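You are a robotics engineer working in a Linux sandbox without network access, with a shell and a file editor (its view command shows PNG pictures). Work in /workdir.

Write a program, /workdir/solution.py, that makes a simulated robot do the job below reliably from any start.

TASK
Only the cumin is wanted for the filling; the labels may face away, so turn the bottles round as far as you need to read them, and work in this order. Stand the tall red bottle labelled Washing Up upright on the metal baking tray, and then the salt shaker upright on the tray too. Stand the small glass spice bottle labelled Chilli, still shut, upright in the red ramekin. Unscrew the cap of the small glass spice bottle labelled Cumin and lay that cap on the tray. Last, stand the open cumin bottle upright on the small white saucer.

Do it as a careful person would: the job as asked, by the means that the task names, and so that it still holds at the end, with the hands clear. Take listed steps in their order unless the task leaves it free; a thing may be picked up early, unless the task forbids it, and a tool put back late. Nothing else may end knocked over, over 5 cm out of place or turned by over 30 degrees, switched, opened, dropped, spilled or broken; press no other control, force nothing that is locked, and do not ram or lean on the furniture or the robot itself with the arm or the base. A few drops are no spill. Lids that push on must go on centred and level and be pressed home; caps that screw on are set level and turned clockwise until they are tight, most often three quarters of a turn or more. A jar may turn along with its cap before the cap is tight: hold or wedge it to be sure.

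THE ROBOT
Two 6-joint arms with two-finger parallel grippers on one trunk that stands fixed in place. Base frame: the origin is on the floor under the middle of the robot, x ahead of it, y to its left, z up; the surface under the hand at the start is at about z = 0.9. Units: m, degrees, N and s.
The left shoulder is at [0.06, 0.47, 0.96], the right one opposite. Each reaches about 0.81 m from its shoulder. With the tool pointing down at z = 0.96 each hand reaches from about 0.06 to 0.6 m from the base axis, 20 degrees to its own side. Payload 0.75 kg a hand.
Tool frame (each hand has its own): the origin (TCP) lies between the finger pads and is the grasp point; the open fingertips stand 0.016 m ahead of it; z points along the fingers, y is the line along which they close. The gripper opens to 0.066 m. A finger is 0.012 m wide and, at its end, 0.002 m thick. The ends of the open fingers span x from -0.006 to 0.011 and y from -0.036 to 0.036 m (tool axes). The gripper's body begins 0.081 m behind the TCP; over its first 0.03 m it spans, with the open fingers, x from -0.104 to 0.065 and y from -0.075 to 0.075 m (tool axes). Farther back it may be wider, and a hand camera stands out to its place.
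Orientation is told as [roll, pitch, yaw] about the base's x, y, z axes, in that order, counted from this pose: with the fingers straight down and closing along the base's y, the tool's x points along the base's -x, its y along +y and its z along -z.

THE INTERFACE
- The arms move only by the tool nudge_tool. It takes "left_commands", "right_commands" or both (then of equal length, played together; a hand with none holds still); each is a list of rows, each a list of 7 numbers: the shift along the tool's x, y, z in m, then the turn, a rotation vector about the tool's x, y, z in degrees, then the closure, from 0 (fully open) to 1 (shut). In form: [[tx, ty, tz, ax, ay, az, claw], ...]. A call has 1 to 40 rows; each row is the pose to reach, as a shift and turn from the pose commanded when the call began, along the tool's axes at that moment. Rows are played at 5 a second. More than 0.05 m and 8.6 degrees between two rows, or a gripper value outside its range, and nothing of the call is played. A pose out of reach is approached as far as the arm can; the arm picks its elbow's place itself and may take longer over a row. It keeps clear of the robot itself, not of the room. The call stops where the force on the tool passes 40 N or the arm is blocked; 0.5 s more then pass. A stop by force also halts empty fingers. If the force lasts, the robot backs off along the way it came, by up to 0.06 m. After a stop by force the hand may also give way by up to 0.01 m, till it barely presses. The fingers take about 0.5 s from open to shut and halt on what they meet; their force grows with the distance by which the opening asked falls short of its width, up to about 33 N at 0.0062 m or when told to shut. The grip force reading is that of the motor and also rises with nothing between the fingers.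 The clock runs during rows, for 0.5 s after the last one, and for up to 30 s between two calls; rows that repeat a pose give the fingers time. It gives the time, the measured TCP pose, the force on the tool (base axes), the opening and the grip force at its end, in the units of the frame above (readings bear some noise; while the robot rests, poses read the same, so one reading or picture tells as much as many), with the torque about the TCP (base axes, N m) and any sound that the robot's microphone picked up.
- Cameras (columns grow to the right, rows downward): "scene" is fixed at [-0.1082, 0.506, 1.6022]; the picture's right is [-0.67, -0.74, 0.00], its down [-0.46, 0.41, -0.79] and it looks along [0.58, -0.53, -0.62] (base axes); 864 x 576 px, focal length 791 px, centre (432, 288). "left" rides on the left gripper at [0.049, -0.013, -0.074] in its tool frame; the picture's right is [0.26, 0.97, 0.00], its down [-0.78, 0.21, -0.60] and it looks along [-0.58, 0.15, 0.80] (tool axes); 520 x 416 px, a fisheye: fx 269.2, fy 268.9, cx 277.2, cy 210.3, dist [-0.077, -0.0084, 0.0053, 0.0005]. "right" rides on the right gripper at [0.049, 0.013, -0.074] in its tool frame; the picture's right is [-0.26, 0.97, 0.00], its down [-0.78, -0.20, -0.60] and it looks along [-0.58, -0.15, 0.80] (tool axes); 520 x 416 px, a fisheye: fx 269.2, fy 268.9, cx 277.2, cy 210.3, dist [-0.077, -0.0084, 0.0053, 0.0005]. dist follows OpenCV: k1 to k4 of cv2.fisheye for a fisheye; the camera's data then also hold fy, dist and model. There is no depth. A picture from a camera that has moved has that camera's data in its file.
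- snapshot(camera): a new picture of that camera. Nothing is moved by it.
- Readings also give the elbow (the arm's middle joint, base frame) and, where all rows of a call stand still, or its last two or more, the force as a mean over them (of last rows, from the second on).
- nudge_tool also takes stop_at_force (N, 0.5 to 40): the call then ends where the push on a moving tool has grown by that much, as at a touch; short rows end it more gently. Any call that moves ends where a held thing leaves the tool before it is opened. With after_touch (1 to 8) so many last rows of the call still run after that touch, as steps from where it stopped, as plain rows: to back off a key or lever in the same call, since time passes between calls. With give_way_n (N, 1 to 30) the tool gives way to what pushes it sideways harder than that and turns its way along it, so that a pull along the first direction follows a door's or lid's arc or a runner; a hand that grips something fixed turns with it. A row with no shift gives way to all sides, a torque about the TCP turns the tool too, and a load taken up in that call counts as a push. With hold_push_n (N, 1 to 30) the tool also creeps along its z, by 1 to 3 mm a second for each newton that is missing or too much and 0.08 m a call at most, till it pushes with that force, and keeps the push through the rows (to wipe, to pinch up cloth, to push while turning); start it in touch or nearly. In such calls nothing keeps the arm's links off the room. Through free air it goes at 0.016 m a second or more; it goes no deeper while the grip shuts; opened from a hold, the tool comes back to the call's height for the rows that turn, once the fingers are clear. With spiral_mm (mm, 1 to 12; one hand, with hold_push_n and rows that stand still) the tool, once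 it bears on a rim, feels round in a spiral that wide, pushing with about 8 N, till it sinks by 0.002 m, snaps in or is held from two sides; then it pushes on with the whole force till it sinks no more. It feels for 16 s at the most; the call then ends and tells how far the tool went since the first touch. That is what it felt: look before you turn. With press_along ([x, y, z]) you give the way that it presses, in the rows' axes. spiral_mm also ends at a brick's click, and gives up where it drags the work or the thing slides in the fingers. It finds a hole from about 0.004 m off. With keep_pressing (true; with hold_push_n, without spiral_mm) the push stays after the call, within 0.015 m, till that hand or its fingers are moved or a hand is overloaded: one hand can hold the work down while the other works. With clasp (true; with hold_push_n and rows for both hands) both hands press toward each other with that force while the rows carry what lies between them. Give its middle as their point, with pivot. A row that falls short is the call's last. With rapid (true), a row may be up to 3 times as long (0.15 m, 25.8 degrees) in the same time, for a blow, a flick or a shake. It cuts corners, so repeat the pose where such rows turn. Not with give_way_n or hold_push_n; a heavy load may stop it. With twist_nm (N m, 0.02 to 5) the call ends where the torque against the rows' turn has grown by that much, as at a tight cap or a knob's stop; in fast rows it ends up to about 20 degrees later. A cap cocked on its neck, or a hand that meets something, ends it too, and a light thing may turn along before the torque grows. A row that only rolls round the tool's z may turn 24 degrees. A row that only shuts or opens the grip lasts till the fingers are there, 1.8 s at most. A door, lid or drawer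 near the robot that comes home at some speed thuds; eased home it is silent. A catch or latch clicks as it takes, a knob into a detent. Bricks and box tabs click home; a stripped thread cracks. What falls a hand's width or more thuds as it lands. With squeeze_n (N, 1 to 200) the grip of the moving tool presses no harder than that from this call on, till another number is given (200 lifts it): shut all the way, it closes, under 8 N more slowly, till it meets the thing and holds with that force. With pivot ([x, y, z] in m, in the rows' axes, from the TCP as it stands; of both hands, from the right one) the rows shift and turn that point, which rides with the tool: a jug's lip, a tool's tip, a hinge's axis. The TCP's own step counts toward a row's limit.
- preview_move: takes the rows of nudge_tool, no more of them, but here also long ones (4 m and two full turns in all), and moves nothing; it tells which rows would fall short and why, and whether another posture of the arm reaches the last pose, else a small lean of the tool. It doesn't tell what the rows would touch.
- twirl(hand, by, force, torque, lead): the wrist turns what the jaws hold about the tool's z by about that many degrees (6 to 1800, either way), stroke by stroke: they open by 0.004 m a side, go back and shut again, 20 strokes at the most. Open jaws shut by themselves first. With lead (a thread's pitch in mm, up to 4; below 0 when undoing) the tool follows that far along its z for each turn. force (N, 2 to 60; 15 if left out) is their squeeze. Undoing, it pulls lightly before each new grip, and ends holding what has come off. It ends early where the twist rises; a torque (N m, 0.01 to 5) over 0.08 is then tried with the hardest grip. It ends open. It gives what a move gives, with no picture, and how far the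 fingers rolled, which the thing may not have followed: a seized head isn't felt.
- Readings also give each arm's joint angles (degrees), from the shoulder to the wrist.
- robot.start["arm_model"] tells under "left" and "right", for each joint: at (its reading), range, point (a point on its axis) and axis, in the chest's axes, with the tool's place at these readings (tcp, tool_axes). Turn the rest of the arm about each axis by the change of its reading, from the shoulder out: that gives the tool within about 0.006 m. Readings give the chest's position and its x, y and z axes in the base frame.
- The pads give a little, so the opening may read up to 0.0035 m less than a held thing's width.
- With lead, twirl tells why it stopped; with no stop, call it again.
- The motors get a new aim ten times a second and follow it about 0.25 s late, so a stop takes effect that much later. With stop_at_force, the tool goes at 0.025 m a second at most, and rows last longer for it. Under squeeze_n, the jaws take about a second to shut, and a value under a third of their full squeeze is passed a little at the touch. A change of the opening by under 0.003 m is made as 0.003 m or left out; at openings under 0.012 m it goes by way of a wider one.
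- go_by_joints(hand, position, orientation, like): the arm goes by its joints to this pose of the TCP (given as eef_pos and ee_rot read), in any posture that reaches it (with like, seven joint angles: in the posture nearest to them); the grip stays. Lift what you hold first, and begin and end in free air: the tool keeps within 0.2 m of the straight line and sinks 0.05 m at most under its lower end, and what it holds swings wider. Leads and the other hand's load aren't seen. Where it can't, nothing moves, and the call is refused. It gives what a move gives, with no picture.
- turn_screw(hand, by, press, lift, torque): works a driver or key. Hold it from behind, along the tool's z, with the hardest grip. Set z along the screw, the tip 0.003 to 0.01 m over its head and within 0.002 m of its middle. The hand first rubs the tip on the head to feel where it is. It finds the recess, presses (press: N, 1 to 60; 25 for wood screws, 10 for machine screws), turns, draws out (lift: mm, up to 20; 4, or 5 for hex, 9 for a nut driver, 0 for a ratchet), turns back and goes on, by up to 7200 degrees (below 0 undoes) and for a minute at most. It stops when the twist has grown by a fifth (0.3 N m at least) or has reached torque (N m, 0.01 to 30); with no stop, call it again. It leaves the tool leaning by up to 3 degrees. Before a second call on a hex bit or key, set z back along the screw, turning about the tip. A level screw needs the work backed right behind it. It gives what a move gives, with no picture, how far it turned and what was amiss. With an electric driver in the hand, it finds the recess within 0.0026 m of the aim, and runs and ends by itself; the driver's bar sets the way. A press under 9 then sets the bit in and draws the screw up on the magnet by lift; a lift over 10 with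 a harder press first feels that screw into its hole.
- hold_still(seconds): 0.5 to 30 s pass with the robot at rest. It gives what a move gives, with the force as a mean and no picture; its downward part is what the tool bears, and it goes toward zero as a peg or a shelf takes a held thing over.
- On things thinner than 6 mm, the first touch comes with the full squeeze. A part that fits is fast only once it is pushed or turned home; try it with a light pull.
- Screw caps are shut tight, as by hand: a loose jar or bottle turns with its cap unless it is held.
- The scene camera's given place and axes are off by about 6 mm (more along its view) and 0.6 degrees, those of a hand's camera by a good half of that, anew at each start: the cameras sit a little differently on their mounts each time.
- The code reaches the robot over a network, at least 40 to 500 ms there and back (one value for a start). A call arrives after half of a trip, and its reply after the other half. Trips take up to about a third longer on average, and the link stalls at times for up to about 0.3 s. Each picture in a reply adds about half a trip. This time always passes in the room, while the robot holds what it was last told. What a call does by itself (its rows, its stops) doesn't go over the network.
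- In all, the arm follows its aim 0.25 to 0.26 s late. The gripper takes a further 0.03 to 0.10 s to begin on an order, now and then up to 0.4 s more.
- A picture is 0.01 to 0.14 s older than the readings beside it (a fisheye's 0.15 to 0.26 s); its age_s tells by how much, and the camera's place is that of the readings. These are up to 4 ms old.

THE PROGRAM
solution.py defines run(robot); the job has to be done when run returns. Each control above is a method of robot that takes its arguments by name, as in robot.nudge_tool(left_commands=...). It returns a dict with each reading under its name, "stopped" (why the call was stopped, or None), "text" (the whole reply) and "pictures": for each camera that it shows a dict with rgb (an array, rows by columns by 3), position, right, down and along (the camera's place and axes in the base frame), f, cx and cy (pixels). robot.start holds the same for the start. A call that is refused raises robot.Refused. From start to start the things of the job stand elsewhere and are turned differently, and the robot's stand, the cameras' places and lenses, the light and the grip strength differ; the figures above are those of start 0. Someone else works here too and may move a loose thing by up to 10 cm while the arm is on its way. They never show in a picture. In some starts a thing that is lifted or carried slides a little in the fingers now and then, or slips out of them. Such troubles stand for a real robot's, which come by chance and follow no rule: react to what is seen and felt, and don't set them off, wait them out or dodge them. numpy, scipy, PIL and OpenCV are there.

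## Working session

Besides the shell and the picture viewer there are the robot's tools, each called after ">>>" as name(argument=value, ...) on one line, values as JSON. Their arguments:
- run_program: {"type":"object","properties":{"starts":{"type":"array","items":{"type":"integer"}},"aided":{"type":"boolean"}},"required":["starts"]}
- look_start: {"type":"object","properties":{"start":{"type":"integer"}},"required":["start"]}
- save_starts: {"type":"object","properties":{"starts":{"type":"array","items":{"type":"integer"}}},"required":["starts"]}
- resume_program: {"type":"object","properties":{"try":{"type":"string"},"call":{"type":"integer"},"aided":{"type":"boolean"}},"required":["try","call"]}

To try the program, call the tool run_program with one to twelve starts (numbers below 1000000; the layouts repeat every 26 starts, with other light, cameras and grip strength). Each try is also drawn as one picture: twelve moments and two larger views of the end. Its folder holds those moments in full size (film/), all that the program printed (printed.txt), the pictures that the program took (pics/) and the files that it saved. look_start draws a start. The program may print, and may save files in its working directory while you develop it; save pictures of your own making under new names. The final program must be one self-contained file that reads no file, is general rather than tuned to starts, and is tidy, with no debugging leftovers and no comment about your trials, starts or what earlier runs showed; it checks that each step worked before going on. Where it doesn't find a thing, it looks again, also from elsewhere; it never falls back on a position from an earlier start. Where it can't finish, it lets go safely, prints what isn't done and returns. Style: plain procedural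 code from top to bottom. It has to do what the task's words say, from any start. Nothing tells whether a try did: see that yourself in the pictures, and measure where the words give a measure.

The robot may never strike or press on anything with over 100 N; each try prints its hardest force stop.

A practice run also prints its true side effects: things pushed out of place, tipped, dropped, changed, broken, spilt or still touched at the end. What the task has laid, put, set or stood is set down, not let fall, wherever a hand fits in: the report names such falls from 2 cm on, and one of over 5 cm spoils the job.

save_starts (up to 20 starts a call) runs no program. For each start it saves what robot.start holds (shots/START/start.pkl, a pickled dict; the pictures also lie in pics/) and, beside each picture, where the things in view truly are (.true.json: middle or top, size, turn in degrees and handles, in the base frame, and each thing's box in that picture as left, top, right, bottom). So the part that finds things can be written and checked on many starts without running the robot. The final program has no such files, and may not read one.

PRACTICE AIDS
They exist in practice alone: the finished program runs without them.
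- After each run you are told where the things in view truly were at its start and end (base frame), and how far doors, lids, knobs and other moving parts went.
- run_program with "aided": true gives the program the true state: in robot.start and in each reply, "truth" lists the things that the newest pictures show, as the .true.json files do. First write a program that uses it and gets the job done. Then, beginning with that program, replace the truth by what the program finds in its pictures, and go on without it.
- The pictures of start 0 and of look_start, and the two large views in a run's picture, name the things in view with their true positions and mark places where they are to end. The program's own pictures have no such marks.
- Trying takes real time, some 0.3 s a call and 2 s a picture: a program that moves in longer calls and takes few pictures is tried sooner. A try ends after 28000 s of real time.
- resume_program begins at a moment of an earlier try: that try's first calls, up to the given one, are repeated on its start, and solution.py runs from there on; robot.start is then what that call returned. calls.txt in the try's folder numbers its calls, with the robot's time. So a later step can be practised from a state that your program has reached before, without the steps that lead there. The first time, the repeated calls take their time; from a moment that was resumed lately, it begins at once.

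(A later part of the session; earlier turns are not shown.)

View /workdir/tmp/a.png

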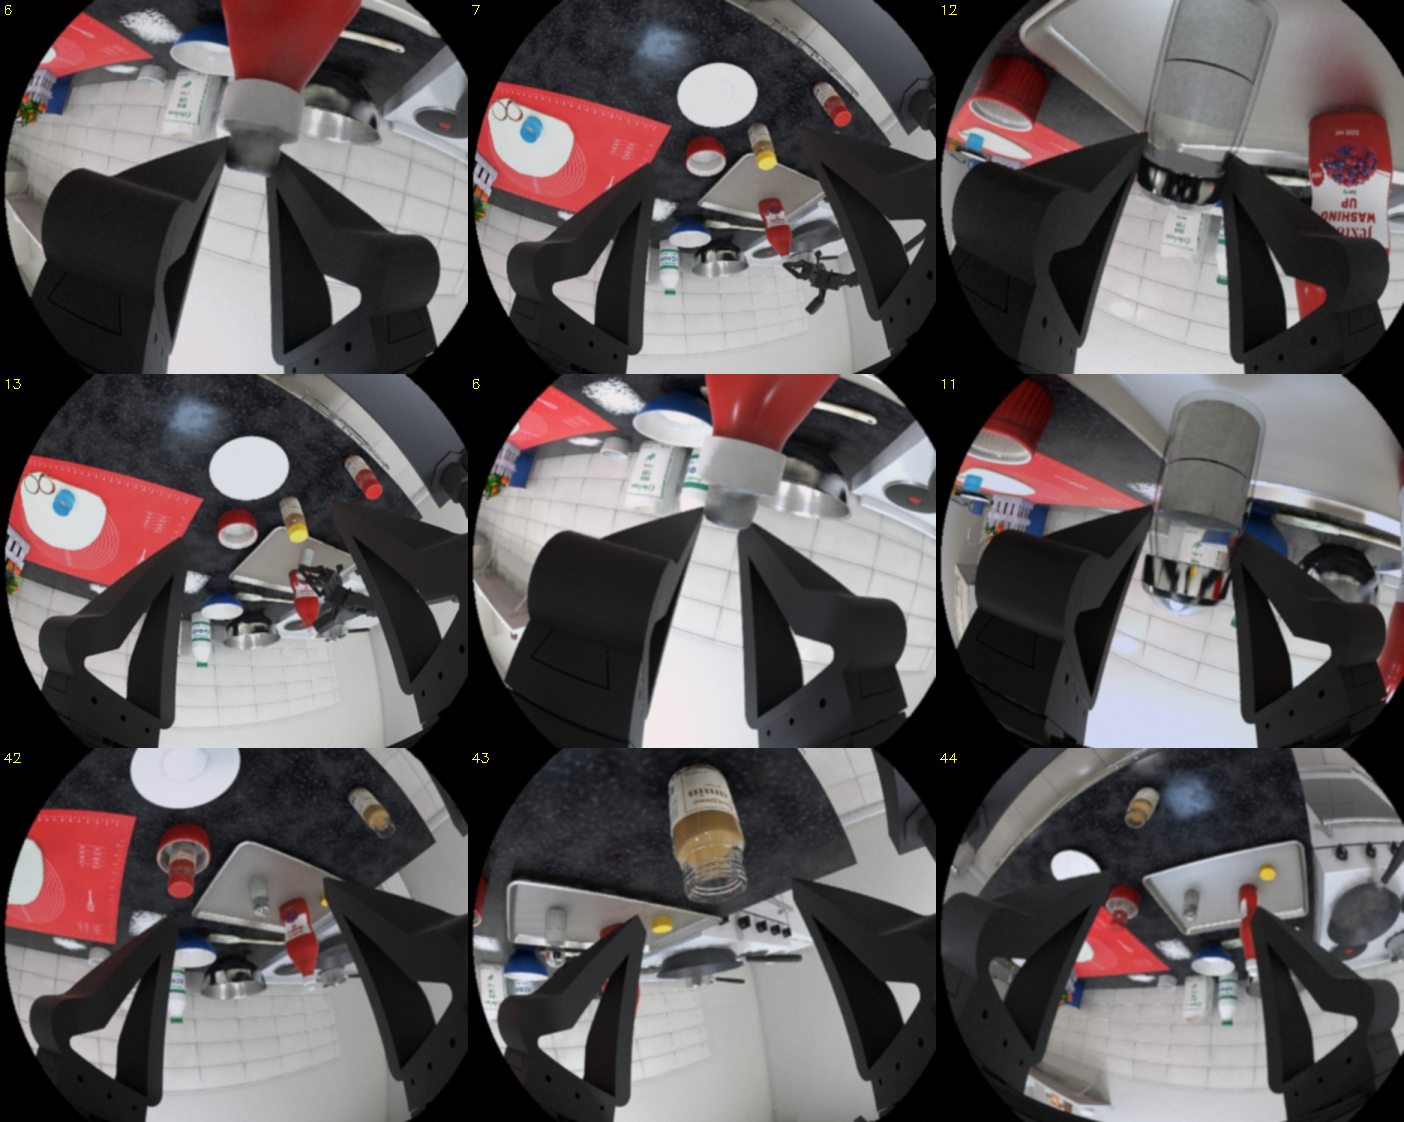

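```bash
cd /workdir; ls; wc -l src/*; cat build.sh; cat src/a_kin.py src/b_world.py
```

```text
__pycache__
build.sh
dev
mkres.py
pics
runs
shots
solution.py
src
src_v1
start0
tmp
   78 src/a_kin.py
  199 src/b_world.py
  268 src/c_see.py
  132 src/d_move.py
  190 src/e_plan.py
  274 src/f_job.py
   77 src/x_motion0.py
   22 src/z_debug.py
 1240 total
#!/bin/bash
cd /workdir; cat src/a_kin.py src/b_world.py src/c_see.py src/d_move.py src/e_plan.py src/f_job.py $1 src/z_debug.py > solution.py; python -m py_compile solution.py
import cv2
import numpy as np
from scipy.spatial import cKDTree
from scipy.spatial.transform import Rotation as Rot

HANDS = ('left', 'right')
TOP = 0.9
UP = np.array([0.0, 0.0, 1.0])
DEG = np.pi / 180
UPPER, FORE, HAND, CRANK = 0.3059, 0.300, 0.1997, np.arctan2(0.06, 0.3)
SHOULDER = dict(left=np.array([0.06, 0.47, 0.96]), right=np.array([0.06, -0.47, 0.96]))
MIRROR = dict(left=np.array([-1, 1, 1, -1, 1, -1]), right=np.ones(6))
JOINT_RANGE = np.array([[-170, -100, 8, -168, -100, -168], [170, 66, 172, 168, 121, 168]]) * DEG
FLANGE = np.array([[0, 0, 1.0], [0, 1, 0], [-1, 0, 0]])
DOWNWARD = np.diag([-1.0, 1.0, -1.0])


def rx(a):
    c, s = np.cos(a), np.sin(a)
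    return np.array([[1, 0, 0], [0, c, -s], [0, s, c]])


def ry(a):
    c, s = np.cos(a), np.sin(a)
    return np.array([[c, 0, s], [0, 1, 0], [-s, 0, c]])


def rz(a):
    c, s = np.cos(a), np.sin(a)
    return np.array([[c, -s, 0], [s, c, 0], [0, 0, 1]])


def turn_by(vector):
    return cv2.Rodrigues(np.asarray(vector, float))[0]


def turn_of(R):
    return Rot.from_matrix(R).as_rotvec()


def chain(hand, q):
    """Tool place and axes, joint places and joint axes of the ideal arm."""
    base = rz(q[0])
    elbow = SHOULDER[hand] + base @ ry(q[1] + CRANK)[:, 2] * UPPER
    fore = base @ ry(q[1] + q[2] - np.pi / 2)
    wrist = elbow + fore[:, 0] * FORE
    rolled = fore @ rx(q[3])
    R = rolled @ ry(q[4]) @ rx(q[5]) @ FLANGE
    places = np.array([SHOULDER[hand], SHOULDER[hand], elbow, wrist, wrist, wrist])
    axes = np.array([UP, base[:, 1], base[:, 1], fore[:, 0], rolled[:, 1], R[:, 2]])
    return wrist + R[:, 2] * HAND, R, places, axes


def ideal_joints(hand, p, R, near):
    """Joint angles of the ideal arm for a tool pose, with the wrist posture next to `near`."""
    w = p - R[:, 2] * HAND - SHOULDER[hand]
    d = np.linalg.norm(w)
    if not 0.12 < d < UPPER + FORE - 0.003:
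        return None
    swing = np.arctan2(w[1], w[0])
    lean = np.arctan2(np.hypot(w[0], w[1]), w[2]) - np.arccos((UPPER**2 + d * d - FORE**2) / (2 * UPPER * d))
    bend = np.pi - np.arccos((UPPER**2 + FORE**2 - d * d) / (2 * UPPER * FORE)) + CRANK
    M = (rz(swing) @ ry(lean - CRANK + bend - np.pi / 2)).T @ R @ FLANGE.T
    roll = np.arctan2(M[1, 0], -M[2, 0])
    roll += np.pi * np.round((near[3] - roll) / np.pi)
    M = rx(roll).T @ M
    return np.array([swing, lean - CRANK, bend, roll, np.arctan2(-M[2, 0], M[0, 0]), np.arctan2(-M[1, 2], M[1, 1])])


def gravity_torques(hand, q):
    _, R, places, axes = chain(hand, q)
    masses = [(0.8, 0.35 * places[1] + 0.65 * places[2], 2), (0.75, (places[2] + places[3]) / 2, 3),
              (0.75, places[3] + 0.095 * R[:, 2] - 0.02 * R[:, 0], 6)]
    torque = np.zeros(6)
    for mass, at, joints in masses:
        arm = at - places
        torque[:joints] += 9.81 * mass * (arm[:, 0] * axes[:, 1] - arm[:, 1] * axes[:, 0])[:joints]
    return torque


# ---------------------------------------------------------------- the things and what is known of them

def rings(*profile):
    """Point cloud of level rings, each given as (height, radius) or (height, half length, half width)."""
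    a = np.linspace(0, 2 * np.pi, 40, endpoint=False)
    return np.concatenate([np.c_[ring[1] * np.cos(a), ring[-1] * np.sin(a), np.full(40, ring[0])] for ring in profile])


def rounded_sheet(half_x, half_y, corner, *heights):
    a = (np.arange(40) + 0.5) * np.pi / 20
    x = np.sign(np.cos(a)) * (half_x - corner) + corner * np.cos(a)
    y = np.sign(np.sin(a)) * (half_y - corner) + corner * np.sin(a)
    return np.concatenate([np.c_[x, y, np.full(40, z)] for z in heights])


JAR = rings((0, 0.0215), (0.103, 0.0215))
TRAY = rounded_sheet(0.135, 0.195, 0.025, 0.015, 0.0175)
SAUCER = rings((0.018, 0.0742), (0.0195, 0.0742))
CAP = rings((0, 0.019), (0.018, 0.019))
SHAKER = rings((0, 0.0195), (0.077, 0.016), (0.087, 0.008))
# parts:  convex pieces that stand out in one colour, with the heights between which their outline shows
# body:   all of the thing;  solid: (radius, height) of cylinders that hold it;  rivals: things of a like colour
# 'cumin' is the shut bottle; once it is opened, 'cap' and 'jar' take its place.
KINDS = dict(
    cumin=dict(parts=[('yellow', CAP + [0, 0, 0.085], 0, 1)], body=JAR, solid=[(0.022, 0.104)], rivals=[]),
    cap=dict(parts=[('yellow', CAP, -1, 1)], body=CAP, solid=[(0.02, 0.019)], rivals=[]),
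    jar=dict(parts=[('warm', rings((0.005, 0.0205), (0.07, 0.0195)), 0, 1)], body=rings((0, 0.0215), (0.1, 0.0215)),
             solid=[(0.022, 0.101)], rivals=['cap', 'chilli']),
    saucer=dict(parts=[('white', SAUCER, 0, 1)], body=SAUCER, solid=[(0.075, 0.02)], rivals=[], floor=0.007),
    bottle=dict(parts=[('red', rings((0.1, 0.041, 0.026), (0.125, 0.0385, 0.025), (0.145, 0.032, 0.021),
                                     (0.185, 0.012, 0.011)), 0.102, 0.183),
                       ('pale', rings((0.1926, 0.015), (0.207, 0.015)), 0, 0.193)],
                body=rings((0, 0.04, 0.026), (0.13, 0.04, 0.026), (0.225, 0.011)),
                solid=[(0.042, 0.15), (0.03, 0.175), (0.018, 0.226)], rivals=[], yaws=np.arange(0, 180, 30) * DEG),
    ramekin=dict(parts=[('red', rings((0.002, 0.0425), (0.04, 0.043)), 0, 0.034), ('white', rings((0.045, 0.043)), 0, 1)],
                 body=rings((0, 0.043), (0.046, 0.045)), solid=[(0.045, 0.046)], rivals=['bottle', 'chilli'], floor=0.008),
    chilli=dict(parts=[('red', rings((0.055, 0.0185), (0.102, 0.019), (0.103, 0.018)), 0.057, 1)],
                body=JAR, solid=[(0.022, 0.104)], rivals=['bottle', 'ramekin']),
    tray=dict(parts=[('white', TRAY, 0, 1)], body=TRAY, solid=[], rivals=['bottle', 'chilli', 'cumin', 'salt', 'ramekin'],
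              yaws=np.arange(-32, 33, 4) * DEG, floor=0.004),
    salt=dict(parts=[('white', rings((0.0036, 0.0175), (0.06, 0.0145)), 0, 0.058),
                     ('white', rings((0.077, 0.0156), (0.0865, 0.009)), 0, 1)],
              on_tray=[('odd', SHAKER, 0.002, 1)], body=rings((0, 0.021), (0.088, 0.017)), solid=[(0.021, 0.089)],
              rivals=['bottle', 'chilli', 'cumin', 'jar', 'saucer', 'ramekin']),
)
WORK_AREA = np.array([[0.25, -0.33], [0.86, 0.56]])

# One Kalman filter holds, for each arm, the errors of its joints (6), of its base's place (3) and tilt (2) and of
# its camera's place (3) and turn (3), and for each thing its x, y and yaw.
ARM_SLOTS = {hand: np.arange(17) + 17 * i for i, hand in enumerate(HANDS)}
THING_SLOTS = {name: np.arange(3) + 34 + 3 * i for i, name in enumerate(KINDS)}
ARM_SPREAD = np.r_[np.array([1.2, 0.6, 0.6, 3, 1.5, 3.5]) * DEG, [0.005] * 3, [0.3 * DEG] * 2, [0.005] * 3, [0.4 * DEG] * 3]
ARM_DRIFT = np.r_[np.array([0.05, 0.08, 0.08, 0.15, 0.15, 0.1]) * DEG, [0.0004] * 3, np.zeros(8)]

belief, things, arms, now = {}, {}, {}, {}


def read_joints(hand):
    return np.array(now[hand + '_joint angles'])[[0, 1, 3, 4, 5, 6]] * DEG * MIRROR[hand]


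def read_pose(hand):
    R = Rot.from_euler('xyz', now[hand + '_ee_rot'], degrees=True).as_matrix() @ DOWNWARD
    return np.array(now[hand + '_eef_pos']), R


def begin(start):
    now.update(start)
    belief['x'] = np.zeros(34 + 3 * len(KINDS))
    belief['P'] = np.diag(np.r_[ARM_SPREAD, ARM_SPREAD, np.ones(3 * len(KINDS))] ** 2)
    for name in KINDS:
        things[name] = dict(exists=name not in ('cap', 'jar'), known=False, floor=TOP, seen=-1.0, seen_from=[])
    for hand in HANDS:
        p, R = read_pose(hand)
        picture = start['pictures'][hand]
        axes = Rot.from_matrix(np.c_[picture['right'], picture['down'], picture['along']]).as_matrix()
        arms[hand] = dict(mount=(R.T @ (picture['position'] - p), R.T @ axes), gain=np.ones(3),
                          looked=read_joints(hand), aim=(p, R), order=read_joints(hand), play=np.zeros(6),
                          bias=np.zeros(6), claw=0.0, in_step=False, holds=None)


def other(hand):
    return HANDS[1 - HANDS.index(hand)]


def true_pose(hand, q, x=None):
    error = (belief['x'] if x is None else x)[ARM_SLOTS[hand]]
    p, R = chain(hand, q + error[:6])[:2]
    tilt = rx(error[9]) @ ry(error[10])
    return SHOULDER[hand] + error[6:9] + tilt @ (p - SHOULDER[hand]), tilt @ R


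def camera_mount(hand, x):
    p, R = arms[hand]['mount']
    error = x[ARM_SLOTS[hand]]
    return p + error[11:14], R @ turn_by(error[14:])


def camera_pose(hand, q, x):
    p, R = true_pose(hand, q, x)
    offset, axes = camera_mount(hand, x)
    return p + R @ offset, R @ axes


def pose_of(name):
    return belief['x'][THING_SLOTS[name]]


def foot_of(name):
    return np.r_[pose_of(name)[:2], things[name]['floor']]


def placed(name, cloud, pose):
    return cloud @ rz(pose[2]).T + [pose[0], pose[1], things[name]['floor']]


def inside(support, xy):
    """How far a place lies inside the rim of the tray, the ramekin or the saucer."""
    pose = pose_of(support)
    offset = (xy - pose[:2]) @ rz(pose[2])[:2, :2]
    if support == 'tray':
        return ([0.135, 0.195] - abs(offset)).min(-1)
    return KINDS[support]['solid'][0][0] - np.linalg.norm(offset, axis=-1)


def floor_at(xy):
    return TOP + max([0] + [kind['floor'] for name, kind in KINDS.items()
                            if 'floor' in kind and things[name]['known'] and inside(name, xy) > 0.01])


def is_held(name):
    return any(arm['holds'] and arm['holds']['name'] == name for arm in arms.values())


def on_counter():
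    return [name for name in KINDS if things[name]['known'] and not is_held(name)]


def is_sure(name):
    """Whether a thing was seen in its place from two sides."""
    eyes = np.reshape(things[name]['seen_from'], (-1, 3))
    return len(eyes) > 1 and np.ptp(eyes, axis=0).max() > 0.06


def assume(name, pose, spread):
    """Forget where a thing was and take it to be about at this pose."""
    slots = THING_SLOTS[name]
    belief['x'][slots] = pose
    belief['P'][slots, :] = belief['P'][:, slots] = 0
    belief['P'][slots, slots] = [spread**2, spread**2, 0.3]
    things[name].update(exists=True, known=True, seen_from=[], floor=TOP if 'floor' in KINDS[name] else floor_at(np.array(pose[:2])))


def filtered(misfit, slots, noise):
    """The belief after a measurement that says misfit(x) = 0, and how surprising that is."""
    prior, P = belief['x'], belief['P']
    x = prior.copy()
    for _ in range(3):
        r = misfit(x)
        J = np.zeros((len(r), len(x)))
        for k in slots:
            J[:, k] = (misfit(x + 1e-5 * (np.arange(len(x)) == k)) - r) / 1e-5
        weight = np.linalg.inv(J @ P @ J.T + noise)
        pull = J.T @ weight @ (J @ (x - prior) - r)
        x = prior + P @ pull
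    P_new = P - P @ J.T @ weight @ J @ P
    return dict(x=x, P=(P_new + P_new.T) / 2), pull @ P @ pull


def prism(corners, inner, outer):
    """Points on the edges and sides of a piece of the gripper: a polygon in x, z that spans y from inner to outer."""
    corners = np.c_[corners, np.broadcast_to(inner, len(corners)), np.broadcast_to(outer, len(corners))]
    rim = np.concatenate([np.linspace(a, b, int(np.linalg.norm(b - a) / 0.014) + 1, endpoint=False)
                          for a, b in zip(corners, np.roll(corners, -1, 0))])
    return np.array([[x, y, z] for x, z, a, b in rim for y in np.linspace(a, b, int((b - a) / 0.02) + 2)])


def on_finger(points, width, side):
    return (points + [0, width / 2, 0]) * [1, side, 1]


FINGER = prism([(-0.003, 0.016), (0.01, 0.016), (0.018, -0.032), (0.028, -0.055), (0.018, -0.08), (-0.025, -0.08),
                (-0.031, -0.055)], [0, 0, 0.005, 0.006, 0.006, 0.006, 0.006], [0.003, 0.003, 0.023, 0.03, 0.03, 0.03, 0.03])
GRIPPER = np.concatenate([
    on_finger(FINGER, 0.066, 1), on_finger(FINGER, 0.066, -1),
    prism([(0.02, -0.08), (0.02, -0.103), (-0.026, -0.103), (-0.026, -0.08)], -0.077, 0.077),
    prism([(0.044, -0.087), (0.057, -0.078), (0.066, -0.09), (0.053, -0.1)], -0.024, 0.024),
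    prism([(-0.06, -0.118), (-0.104, -0.097), (-0.114, -0.119), (-0.073, -0.139)], -0.021, 0.021),
    prism([(0.02, -0.11), (0.03, -0.23), (-0.037, -0.23), (-0.035, -0.11)], -0.03, 0.03)])
FOREARM = rings(*[(z, 0.04) for z in np.linspace(0, FORE, 13)])[::4]


def arm_cloud(hand, q):
    """Points all over the gripper and the forearm."""
    p, R = true_pose(hand, q)
    _, _, places, axes = chain(hand, q)
    return np.r_[p + GRIPPER @ R.T, places[2] + FOREARM @ np.array([np.cross(axes[2], axes[3]), axes[2], axes[3]])]
```

```bash
cd /workdir; cat src/c_see.py src/d_move.py
```

```text
# ---------------------------------------------------------------- seeing

# Tool axes; y counts outward from half the opening.
FINGER_BLADE = np.array([[0.01, 0, 0.016], [-0.003, 0, 0.016], [0.01, 0.003, 0.016], [0.018, 0.023, -0.032],
                         [0.018, 0.005, -0.032], [-0.028, 0.006, -0.052], [-0.028, 0.028, -0.052]])
FINGER_ROOT = np.array([[x, y, z] for x, z in ((0.018, -0.032), (0.028, -0.048), (0.026, -0.06), (-0.03, -0.06))
                        for y in (0.005, 0.03)])
FINGER_EDGES = np.array([[[0.0085, 0.0028, 0.013], [0.017, 0.0219, -0.03]],
                         [[-0.0221, 0.0056, -0.04], [-0.0031, 0.0005, 0.013]],
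                         [[0.001, 0.0001, 0.016], [0.008, 0.0001, 0.016]]])
COLOUR_LEVELS = dict(red=(20, 55), pale=(-55, -20), yellow=(40, 80), white=(45, 85), warm=(40, 90), odd=(30, 90))


def unit(v):
    return v / (np.linalg.norm(v, axis=-1, keepdims=True) + 1e-12)


def pixels(lens, camera, points):
    X = (points - camera[0]) @ camera[1]
    r = np.hypot(X[..., 0], X[..., 1]) + 1e-9
    a = np.minimum(np.arctan2(r, X[..., 2]), 1.45)
    k, s = lens['dist'], a * a
    scale = a * (1 + s * (k[0] + s * (k[1] + s * (k[2] + s * k[3])))) / r
    return np.stack([lens['cx'] + lens['f'] * X[..., 0] * scale, lens['cy'] + lens['fy'] * X[..., 1] * scale], -1)


def sample(image, uv):
    uv = uv.astype(np.float32)
    return cv2.remap(image, uv[..., 0], uv[..., 1], cv2.INTER_LINEAR, borderValue=np.nan)


def outline(cloud, eye, count):
    """Evenly spaced points on the silhouette of a convex cloud, and the outward direction at each."""
    rays = unit(cloud - eye)
    along = unit(rays.mean(0))
    across = unit(np.cross(along, [0.3, 0.5, 0.1]))
    flat = rays @ np.c_[across, np.cross(along, across)] / np.maximum(rays @ along, 1e-3)[:, None]
    loop = cv2.convexHull(flat.astype(np.float32), returnPoints=False)[:, 0]
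    length = np.cumsum(np.linalg.norm(rays[loop] - rays[np.roll(loop, 1)], axis=1))
    at = (np.arange(count) + np.array([[0.5], [0.3], [0.7]])) * length[-1] / count
    points, before, after = np.stack([np.interp(at, length, c, period=length[-1]) for c in cloud[loop].T], -1)
    return points, unit(np.cross(after - before, points - eye))


def covered(view, camera, cloud, margin=2):
    """The pixels that a convex cloud covers."""
    mask = np.zeros(view['rgb'].shape[:2], np.uint8)
    corners = np.int32(np.round(pixels(view['lens'], camera, outline(cloud, camera[0], 80)[0])))
    cv2.fillPoly(mask, [corners], 1)
    cv2.polylines(mask, [corners], True, 1, 2 * margin)
    return mask > 0


def take_view(robot, hand):
    now.update(robot.hold_still(seconds=0.5))
    picture = robot.snapshot(camera=hand)['pictures'][hand]
    rgb = cv2.GaussianBlur(np.float32(picture['rgb'] * arms[hand]['gain']), (0, 0), 0.7)
    red, green, blue = cv2.split(rgb)
    view = dict(hand=hand, q=read_joints(hand), lens=picture, rgb=rgb, width=now[hand + '_width'],
                red=red - green - np.maximum(green - blue, 0),
                yellow=np.minimum(red, green) - blue - np.maximum(red - green - 25, 0),
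                white=2 * rgb.min(2) - rgb.max(2),
                warm=np.minimum(750 * np.minimum(red - blue, 2.5 * (green - blue)) / (red + 40), 150),
                odd=np.minimum(5 * abs(green - cv2.medianBlur(np.uint8(np.minimum(green, 255)), 61)), 150))
    view['pale'] = -view['red']
    rows, columns = np.indices(red.shape)
    view['blind'] = np.hypot(columns - picture['cx'], rows - picture['cy']) > 266
    for side in (-1, 1):
        for piece in (FINGER_BLADE, FINGER_ROOT):
            view['blind'] |= covered(view, camera_mount(hand, belief['x']), on_finger(piece, view['width'], side))
    return view


def edges_near(image, uv, normals, reach, least):
    """Along each normal, the place within reach where the image falls most steeply, and whether it does."""
    steps = np.arange(-reach - 2, reach + 2.01, 0.5)
    values = sample(image, uv[:, None] + normals[:, None] * steps[:, None])
    fall = np.nan_to_num(values[:, :-6] - values[:, 6:], nan=-1e3)
    steps = steps[3:-3]
    k = 1 + np.argmax((fall * np.exp(-0.5 * (steps / (reach + 1)) ** 2))[:, 1:-1], 1)
    a, b, c = (fall[np.arange(len(k)), k + i] for i in (-1, 0, 1))
    offset = steps[k] + 0.5 * np.clip(0.5 * (a - c) / np.minimum(a - 2 * b + c, -1e-6), -1, 1)
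    return uv + normals * offset[:, None], (b > least) & (b >= np.maximum(a, c)) & (np.minimum(a, c) > 0)


def calibrate_camera(robot, hand):
    """With the bare wall behind the fingers: find the camera's colour cast and its place on the gripper."""
    view = take_view(robot, hand)
    wall = np.median(view['rgb'][40:130, 180:400].reshape(-1, 3), 0)
    arms[hand]['gain'] = arms[hand]['gain'] * 190 / wall
    dark = cv2.GaussianBlur(-np.clip(view['rgb'][..., 0] / wall[0], 0.35, 0.7), (0, 0), 0.7)
    line = np.concatenate([np.linspace(a, b, count) for (a, b), count in zip(FINGER_EDGES, (14, 14, 4))])
    ahead = line + 0.01 * np.repeat(FINGER_EDGES[:, 1] - FINGER_EDGES[:, 0], (14, 14, 4), 0)
    points, ahead = (np.concatenate([on_finger(p, view['width'], s) for s in (-1, 1)]) for p in (line, ahead))
    sides, after = np.repeat([[-1], [1]], len(line), 0), belief
    for reach in (40, 25, 12, 5, 3):
        uv, onward = (pixels(view['lens'], camera_mount(hand, after['x']), p) for p in (points, ahead))
        normals = unit(onward - uv)[:, ::-1] * [1, -1] * sides
        found, ok = edges_near(dark, uv, normals, reach, 0.06)

        def misfit(x):
            return ((pixels(view['lens'], camera_mount(hand, x), points) - found) * normals).sum(1)[ok]

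        after = filtered(misfit, ARM_SLOTS[hand][11:], np.diag(1.5 + misfit(after['x']) ** 2 / 4))[0]
    if (abs(misfit(after['x'])) < 1.5).sum() < 0.6 * len(points):
        return False
    belief.update(after)
    return True


def parts_of(name, pose):
    on_tray = 'on_tray' in KINDS[name] and things['tray']['known'] and inside('tray', pose[:2]) > 0
    return KINDS[name]['on_tray' if on_tray else 'parts']


def part_outlines(name, pose, eye, count):
    for colour, cloud, low, high in parts_of(name, pose):
        points, outward = outline(placed(name, cloud, pose), eye, 2 * count if name == 'tray' else count)
        shows = abs(points[:, 2] - things[name]['floor'] - (low + high) / 2) < (high - low) / 2
        if shows.any():
            yield colour, points[shows], outward[shows]


def contrast(name, view, camera, shades, pose, shifts):
    """How well the thing's outlines show if it stands at the pose plus each shift, and how much of them is in view."""
    steps = [np.full((len(shifts), 1), np.nan)]
    for colour, points, outward in part_outlines(name, pose, camera[0], 24):
        outward *= np.maximum(0.003, 0.011 * np.linalg.norm(points - camera[0], axis=1))[:, None]
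        inner, outer = (sample(shades[colour], pixels(view['lens'], camera, points + s * outward + shifts[:, None]))
                        for s in (-1, 1))
        steps.append(inner - outer)
    steps = np.concatenate(steps, 1)
    visible = np.isfinite(steps).mean(1)
    return np.nansum(steps, 1) / steps.shape[1] / np.maximum(visible, 0.6), visible


def best_pose(name, view, camera, shades, centres, half):
    side = np.linspace(-half, half, 7 if name == 'tray' else 13)
    shifts = np.array([[x, y, 0] for x in side for y in side])
    best = (-2, 0, None)
    for pose in centres:
        score, visible = contrast(name, view, camera, shades, pose, shifts)
        if 'on_tray' in KINDS[name] and things['tray']['known']:
            depth = inside('tray', pose[:2] + shifts[:, :2]) * np.sign(inside('tray', pose[:2]))
            score[depth < 0.012] = -1
        k = score.argmax()
        if score[k] > best[0]:
            best = (score[k], visible[k], pose + shifts[k])
    return best


def traced(name, view, camera, images, pose, count):
    """Edge pixels of a thing seen near a pose: its own points, where they show, and the outline's normals there."""
    fit, stiffness = np.zeros(4), np.array([2e4, 2e4, 2e4, 20 if 'yaws' in KINDS[name] else 1e9])
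    foot = np.array([pose[0], pose[1], things[name]['floor']])
    per_mm = 0.27 / np.linalg.norm(placed(name, KINDS[name]['parts'][0][1], pose).mean(0) - camera[0])
    for reach in np.array([7, 5, 3, 2]) * max(1, per_mm / 1.7):
        edges, axes = [np.zeros((0, 7))], rz(pose[2] + fit[3])
        for colour, points, outward in part_outlines(name, pose + [0, 0, fit[3]], camera[0] - fit[:3], count):
            uv = pixels(view['lens'], camera, points + fit[:3])
            normals = unit(pixels(view['lens'], camera, points + fit[:3] + 1e-3 * outward) - uv)
            found, ok = edges_near(images[colour], uv, normals, reach, 18)
            edges.append(np.c_[(points - foot) @ axes, found, normals][ok])
        own, found, normals = np.split(np.concatenate(edges), [3, 5], 1)
        for _ in range(3):
            r, *moved = (((pixels(view['lens'], camera, own @ rz(pose[2] + f[3]).T + foot + f[:3]) - found) * normals).sum(1)
                         for f in fit + 1e-4 * np.eye(5, 4, -1))
            J = (np.array(moved) - r).T / 1e-4
            weighted = J.T / (1 + (3 * r / reach) ** 2)
            fit -= np.linalg.solve(weighted @ J + np.diag(stiffness), weighted @ r + stiffness * fit)
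    ok = abs(r) < 1.5 + 0.6 * per_mm
    return own[ok], found[ok], normals[ok]


def mask_of(name, view):
    camera = camera_pose(view['hand'], view['q'], belief['x'])
    return covered(view, camera, placed(name, KINDS[name]['body'], pose_of(name)))


def measured(name, view, camera, images, pose, visible):
    """The misfit and noise that the edges of a thing near a pose give, or None if too few of them show."""
    own, found, normals = traced(name, view, camera, images, pose, int(44 / max(visible, 0.35)))
    if len(own) < 14:
        return None
    per_mm = 0.27 / np.linalg.norm(placed(name, own, pose).mean(0) - camera[0])
    noise = (0.6 + 0.05 * per_mm**2) * np.eye(len(own)) + (0.15 + 0.1 * per_mm**2) * (normals @ normals.T + 2)

    def misfit(x):
        points = placed(name, own, x[THING_SLOTS[name]])
        return ((pixels(view['lens'], camera_pose(view['hand'], view['q'], x), points) - found) * normals).sum(1)

    return misfit, np.r_[ARM_SLOTS[view['hand']], THING_SLOTS[name][:3 if 'yaws' in KINDS[name] else 2]], noise


def locate(name, view, search):
    """Look for one thing in a picture, first where it was and then everywhere, and take it into the belief."""
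    thing, kind = things[name], KINDS[name]
    camera = camera_pose(view['hand'], view['q'], belief['x'])
    blind = view['blind'].copy()
    for rival, mask in view['masks'].items():
        nearer = thing['known'] and KINDS[rival]['body'][:, 2].max() > 0.05 and (
            np.linalg.norm((foot_of(rival) - camera[0])[:2]) < np.linalg.norm((foot_of(name) - camera[0])[:2]))
        if rival != name and (nearer or rival in kind['rivals']):
            blind |= mask
    images = {part[0]: np.where(blind, np.float32('nan'), view[part[0]]) for part in kind['parts'] + kind.get('on_tray', [])}
    shades = {c: np.clip((images[c] - COLOUR_LEVELS[c][0]) / float(np.ptp(COLOUR_LEVELS[c])), 0, 1) for c in images}
    if thing['known']:
        score, visible, pose = best_pose(name, view, camera, shades, [pose_of(name)], 0.012)
        DBG(name, view, score, visible, score, pose)
        measurement = score > max(0.35, 0.55 * min(1, visible / 0.85)) and measured(name, view, camera, images, pose, visible)
        if measurement:
            after, surprise = filtered(*measurement)
            DBG2(name, view, surprise, len(measurement[2]))
            if surprise > 25 and score > 0.7 and visible > 0.7:
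                belief['P'][THING_SLOTS[name], THING_SLOTS[name]] += [0.006**2, 0.006**2, 0.01]
                after, surprise = filtered(*measurement)
                DBG2(name, view, surprise, len(measurement[2]))
            if surprise < 25:
                belief.update(after)
                return True
        if not search or contrast(name, view, camera, shades, pose_of(name), np.zeros((1, 3)))[1][0] < 0.6:
            return False
        thing['seen_from'] = thing['seen_from'][-1:] if score > 0.35 else []
    inset = np.array([0.15, 0.2]) if name == 'tray' else np.zeros(2)
    xs, ys = (np.arange(a + 0.025, b, 0.05) for a, b in zip(WORK_AREA[0] + inset, WORK_AREA[1] - inset / 2))
    centres = [np.array([x, y, yaw]) for x in xs for y in ys for yaw in kind.get('yaws', [0])]
    score, visible, pose = best_pose(name, view, camera, shades, centres, 0.024)
    DBG5(name, score, visible, pose)
    measurement = score > 0.62 and visible > 0.6 and measured(name, view, camera, images, pose, visible)
    if measurement:
        assume(name, pose, 0.1)
        belief.update(filtered(*measurement)[0])
    return bool(measurement)


def hidden_by_arms(view):
    """The pixels that the other arm and whatever the hands hold cover."""
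    camera = camera_pose(view['hand'], view['q'], belief['x'])
    mask = np.zeros(view['blind'].shape, np.uint8)
    points = arm_cloud(other(view['hand']), read_joints(other(view['hand'])))
    for (u, v), distance in zip(pixels(view['lens'], camera, points), np.linalg.norm(points - camera[0], axis=1)):
        cv2.circle(mask, (int(u), int(v)), int(4 / distance), 1, -1)
    for hand in HANDS:
        if arms[hand]['holds']:
            p, R = true_pose(hand, read_joints(hand))
            mask |= covered(view, camera, p + arms[hand]['holds']['body'] @ R.T, 5)
    return mask > 0


def look(robot, hand, search=()):
    """Take a picture and locate the things in it; those named in search also away from where they were."""
    view = take_view(robot, hand)
    view['blind'] |= hidden_by_arms(view)
    slots = ARM_SLOTS[hand]
    belief['P'][slots, slots] += ARM_DRIFT**2 * min(1, 0.1 + np.linalg.norm(view['q'] - arms[hand]['looked']) / 0.5)
    arms[hand]['looked'] = view['q']
    view['masks'] = {name: mask_of(name, view) for name in on_counter()}
    seen = []
    for name, thing in things.items():
        if thing['exists'] and not is_held(name) and locate(name, view, name in search):
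            thing['seen'] = now['time']
            thing['seen_from'].append(camera_pose(hand, view['q'], belief['x'])[0])
            view['masks'][name] = mask_of(name, view)
            seen.append(name)
    DBG3(view)
    return seen


# ---------------------------------------------------------------- moving
# A stance is [x, y, z, pitch, swing, roll]: the true place of the TCP, how far the fingers dip below level, how far
# they point aside from straight away from the shoulder, and their roll.

def arm_frame(hand):
    error = belief['x'][ARM_SLOTS[hand]]
    return error[:6], SHOULDER[hand] + error[6:9], rx(error[9]) @ ry(error[10])


def stance_axes(hand, stance):
    _, shoulder, tilt = arm_frame(hand)
    out = (stance[:3] - shoulder) @ tilt
    return tilt @ rz(np.arctan2(out[1], out[0]) + stance[4] * DEG) @ ry(stance[3] * DEG) @ rx(stance[5] * DEG) @ FLANGE


def joints_for(hand, stance, near=np.zeros(6)):
    """The joint readings at a stance, or None if it is out of reach."""
    offsets, shoulder, tilt = arm_frame(hand)
    q = ideal_joints(hand, SHOULDER[hand] + (stance[:3] - shoulder) @ tilt, tilt.T @ stance_axes(hand, stance), near)
    if q is not None and (q - offsets > JOINT_RANGE[0]).all() and (q - offsets < JOINT_RANGE[1]).all():
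        return q - offsets


def raised(stance, by):
    return stance + [0, 0, by, 0, 0, 0]


def straight(hand, stances, near):
    """Joint path along straight lines through the stances, or None if the arm cannot follow them."""
    path = []
    for a, b in zip(stances, stances[1:]):
        for stance in np.linspace(a, b, int(max(np.linalg.norm((b - a)[:3]) / 0.015, abs(b - a)[3:].max() / 6)) + 2):
            near = joints_for(hand, stance, near)
            if near is None or (path and abs(near - path[-1]).max() > 30 * DEG):
                return None
            path.append(near)
    return path


def trailing(hand, q, play):
    """How far the soft joints come to rest from their order, by gravity and by friction against their last way."""
    torque = gravity_torques(hand, q)
    sag = np.array([0.03, 0.26, -0.09, 0, 0, 0]) + np.array([0, 0.184, 0.09, 1.2, 0.4, 0]) * torque
    friction = np.array([0.1, 0.43, 0.42, 0.1, 0.24, 0.2]) + np.array([0, 0.1, 0, 0, 0, 0]) * abs(torque)
    return (sag - friction * play) * DEG


def send(robot, hand, poses, claws, **options):
    """Play rows through these ordered poses. False if the call was cut short."""
    arm = arms[hand]
    p0, R0 = arm['aim']
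    rows = [[*((p - p0) @ R0), *(turn_of(R0.T @ R) / DEG), float(claw)] for (p, R), claw in zip(poses, claws)]
    reply = robot.nudge_tool(**{hand + '_commands': rows}, **options)
    now.update(reply)
    arm.update(aim=poses[-1], claw=claws[-1])
    cut = bool(reply['stopped']) or 'short' in reply['text']
    if cut:
        DBG4('CUT', hand, reply['stopped'], [l for l in reply['text'].split('\n') if 'short' in l or 'sound' in l])
        arm.update(aim=read_pose(hand), order=read_joints(hand), play=np.zeros(6), in_step=False)
    return not cut


def follow(robot, hand, path, pace=0.03):
    """Ease along a joint path, ordering each joint ahead by what it will trail. Pace is in metres a row."""
    arm = arms[hand]
    path = np.array([read_joints(hand), *path])
    poses = [chain(hand, q)[:2] for q in path]
    along = np.cumsum([0] + [max(np.linalg.norm(a[0] - b[0]), 0.3 * np.linalg.norm(turn_of(a[1].T @ b[1])),
                                 0.18 * abs(u - v).max(), 1e-6) for a, b, u, v in zip(poses, poses[1:], path, path[1:])])
    last = path[0]
    slack = last - trailing(hand, last, arm['play']) - arm['order']
    calls = int(along[-1] / pace / 28) + 1
    for call in range(calls):
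        count = int(along[-1] / calls / pace) + (7 if along[-1] > 0.012 else 4)
        speed = np.minimum(1, np.minimum((np.arange(count) + 1) / 3, ((count - np.arange(count)) / 6) ** 1.6))
        marks = (call + np.cumsum(speed) / speed.sum()) * along[-1] / calls
        orders = []
        for q in np.stack([np.interp(marks, along, joint) for joint in path.T], 1):
            play = np.clip(arm['play'] + np.clip((q - last) / (0.1 * DEG), -0.7, 0.7), -1, 1)
            slack = arm['bias'] + (slack - arm['bias']) * np.exp(-abs(q - last) / (3 * DEG) - abs(play - arm['play']))
            arm.update(play=play, order=q - trailing(hand, q, play) - slack)
            orders.append(chain(hand, arm['order'])[:2])
            last = q
        if not send(robot, hand, orders + orders[-1:] * 2, [arm['claw']] * (count + 2)):
            return False
    unexplained = read_joints(hand) - trailing(hand, last, arm['play']) - arm['order'] - arm['bias']
    arm['bias'] = arm['bias'] + 0.3 * np.clip(unexplained, -DEG, DEG) * (abs(last - path[0]) > 0.5 * DEG)
    return True


def tcp(hand):
    return true_pose(hand, read_joints(hand))[0]


def step_to(robot, hand, stance):
    """One short move; joints that are already right are left alone."""
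    q = read_joints(hand)
    goal = joints_for(hand, stance, q)
    return goal is not None and follow(robot, hand, [np.where(abs(goal - q) < 0.09 * DEG, q, goal)], 0.012)


def settle(robot, hand, stance, level=0.002, height=0.003):
    for _ in range(8):
        off = tcp(hand) - stance[:3]
        if np.linalg.norm(off[:2]) < level and abs(off[2]) < height:
            break
        if not step_to(robot, hand, stance):
            return False
    DBG4('settled', hand, _, np.round((tcp(hand) - stance[:3]) * 1e3, 1))
    return np.linalg.norm(tcp(hand) - stance[:3]) < 0.007


def move_straight(robot, hand, stances, pace=0.012):
    path = straight(hand, stances, read_joints(hand))
    return path is not None and follow(robot, hand, path[1:], pace)


def set_claw(robot, hand, claw, **options):
    start = 1 - now[hand + '_width'] / 0.066 if claw < arms[hand]['claw'] else arms[hand]['claw']
    claws = np.clip(np.r_[np.linspace(start, claw, 8)[1:], [claw] * 4], 0, 1)
    return send(robot, hand, [arms[hand]['aim']] * len(claws), claws, **options)


def get_in_step(robot, hand):
    """In free air, have the robot order a known pose, since rows count from the pose last ordered."""
    q = read_joints(hand)
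    p, R = chain(hand, q)[:2]
    orientation = Rot.from_matrix(R @ DOWNWARD).as_euler('xyz', degrees=True)
    now.update(robot.go_by_joints(hand=hand, position=list(p), orientation=list(orientation), like=now[hand + '_joint angles']))
    arms[hand].update(aim=(p, R), order=q, play=np.zeros(6), bias=np.zeros(6), in_step=True)
```

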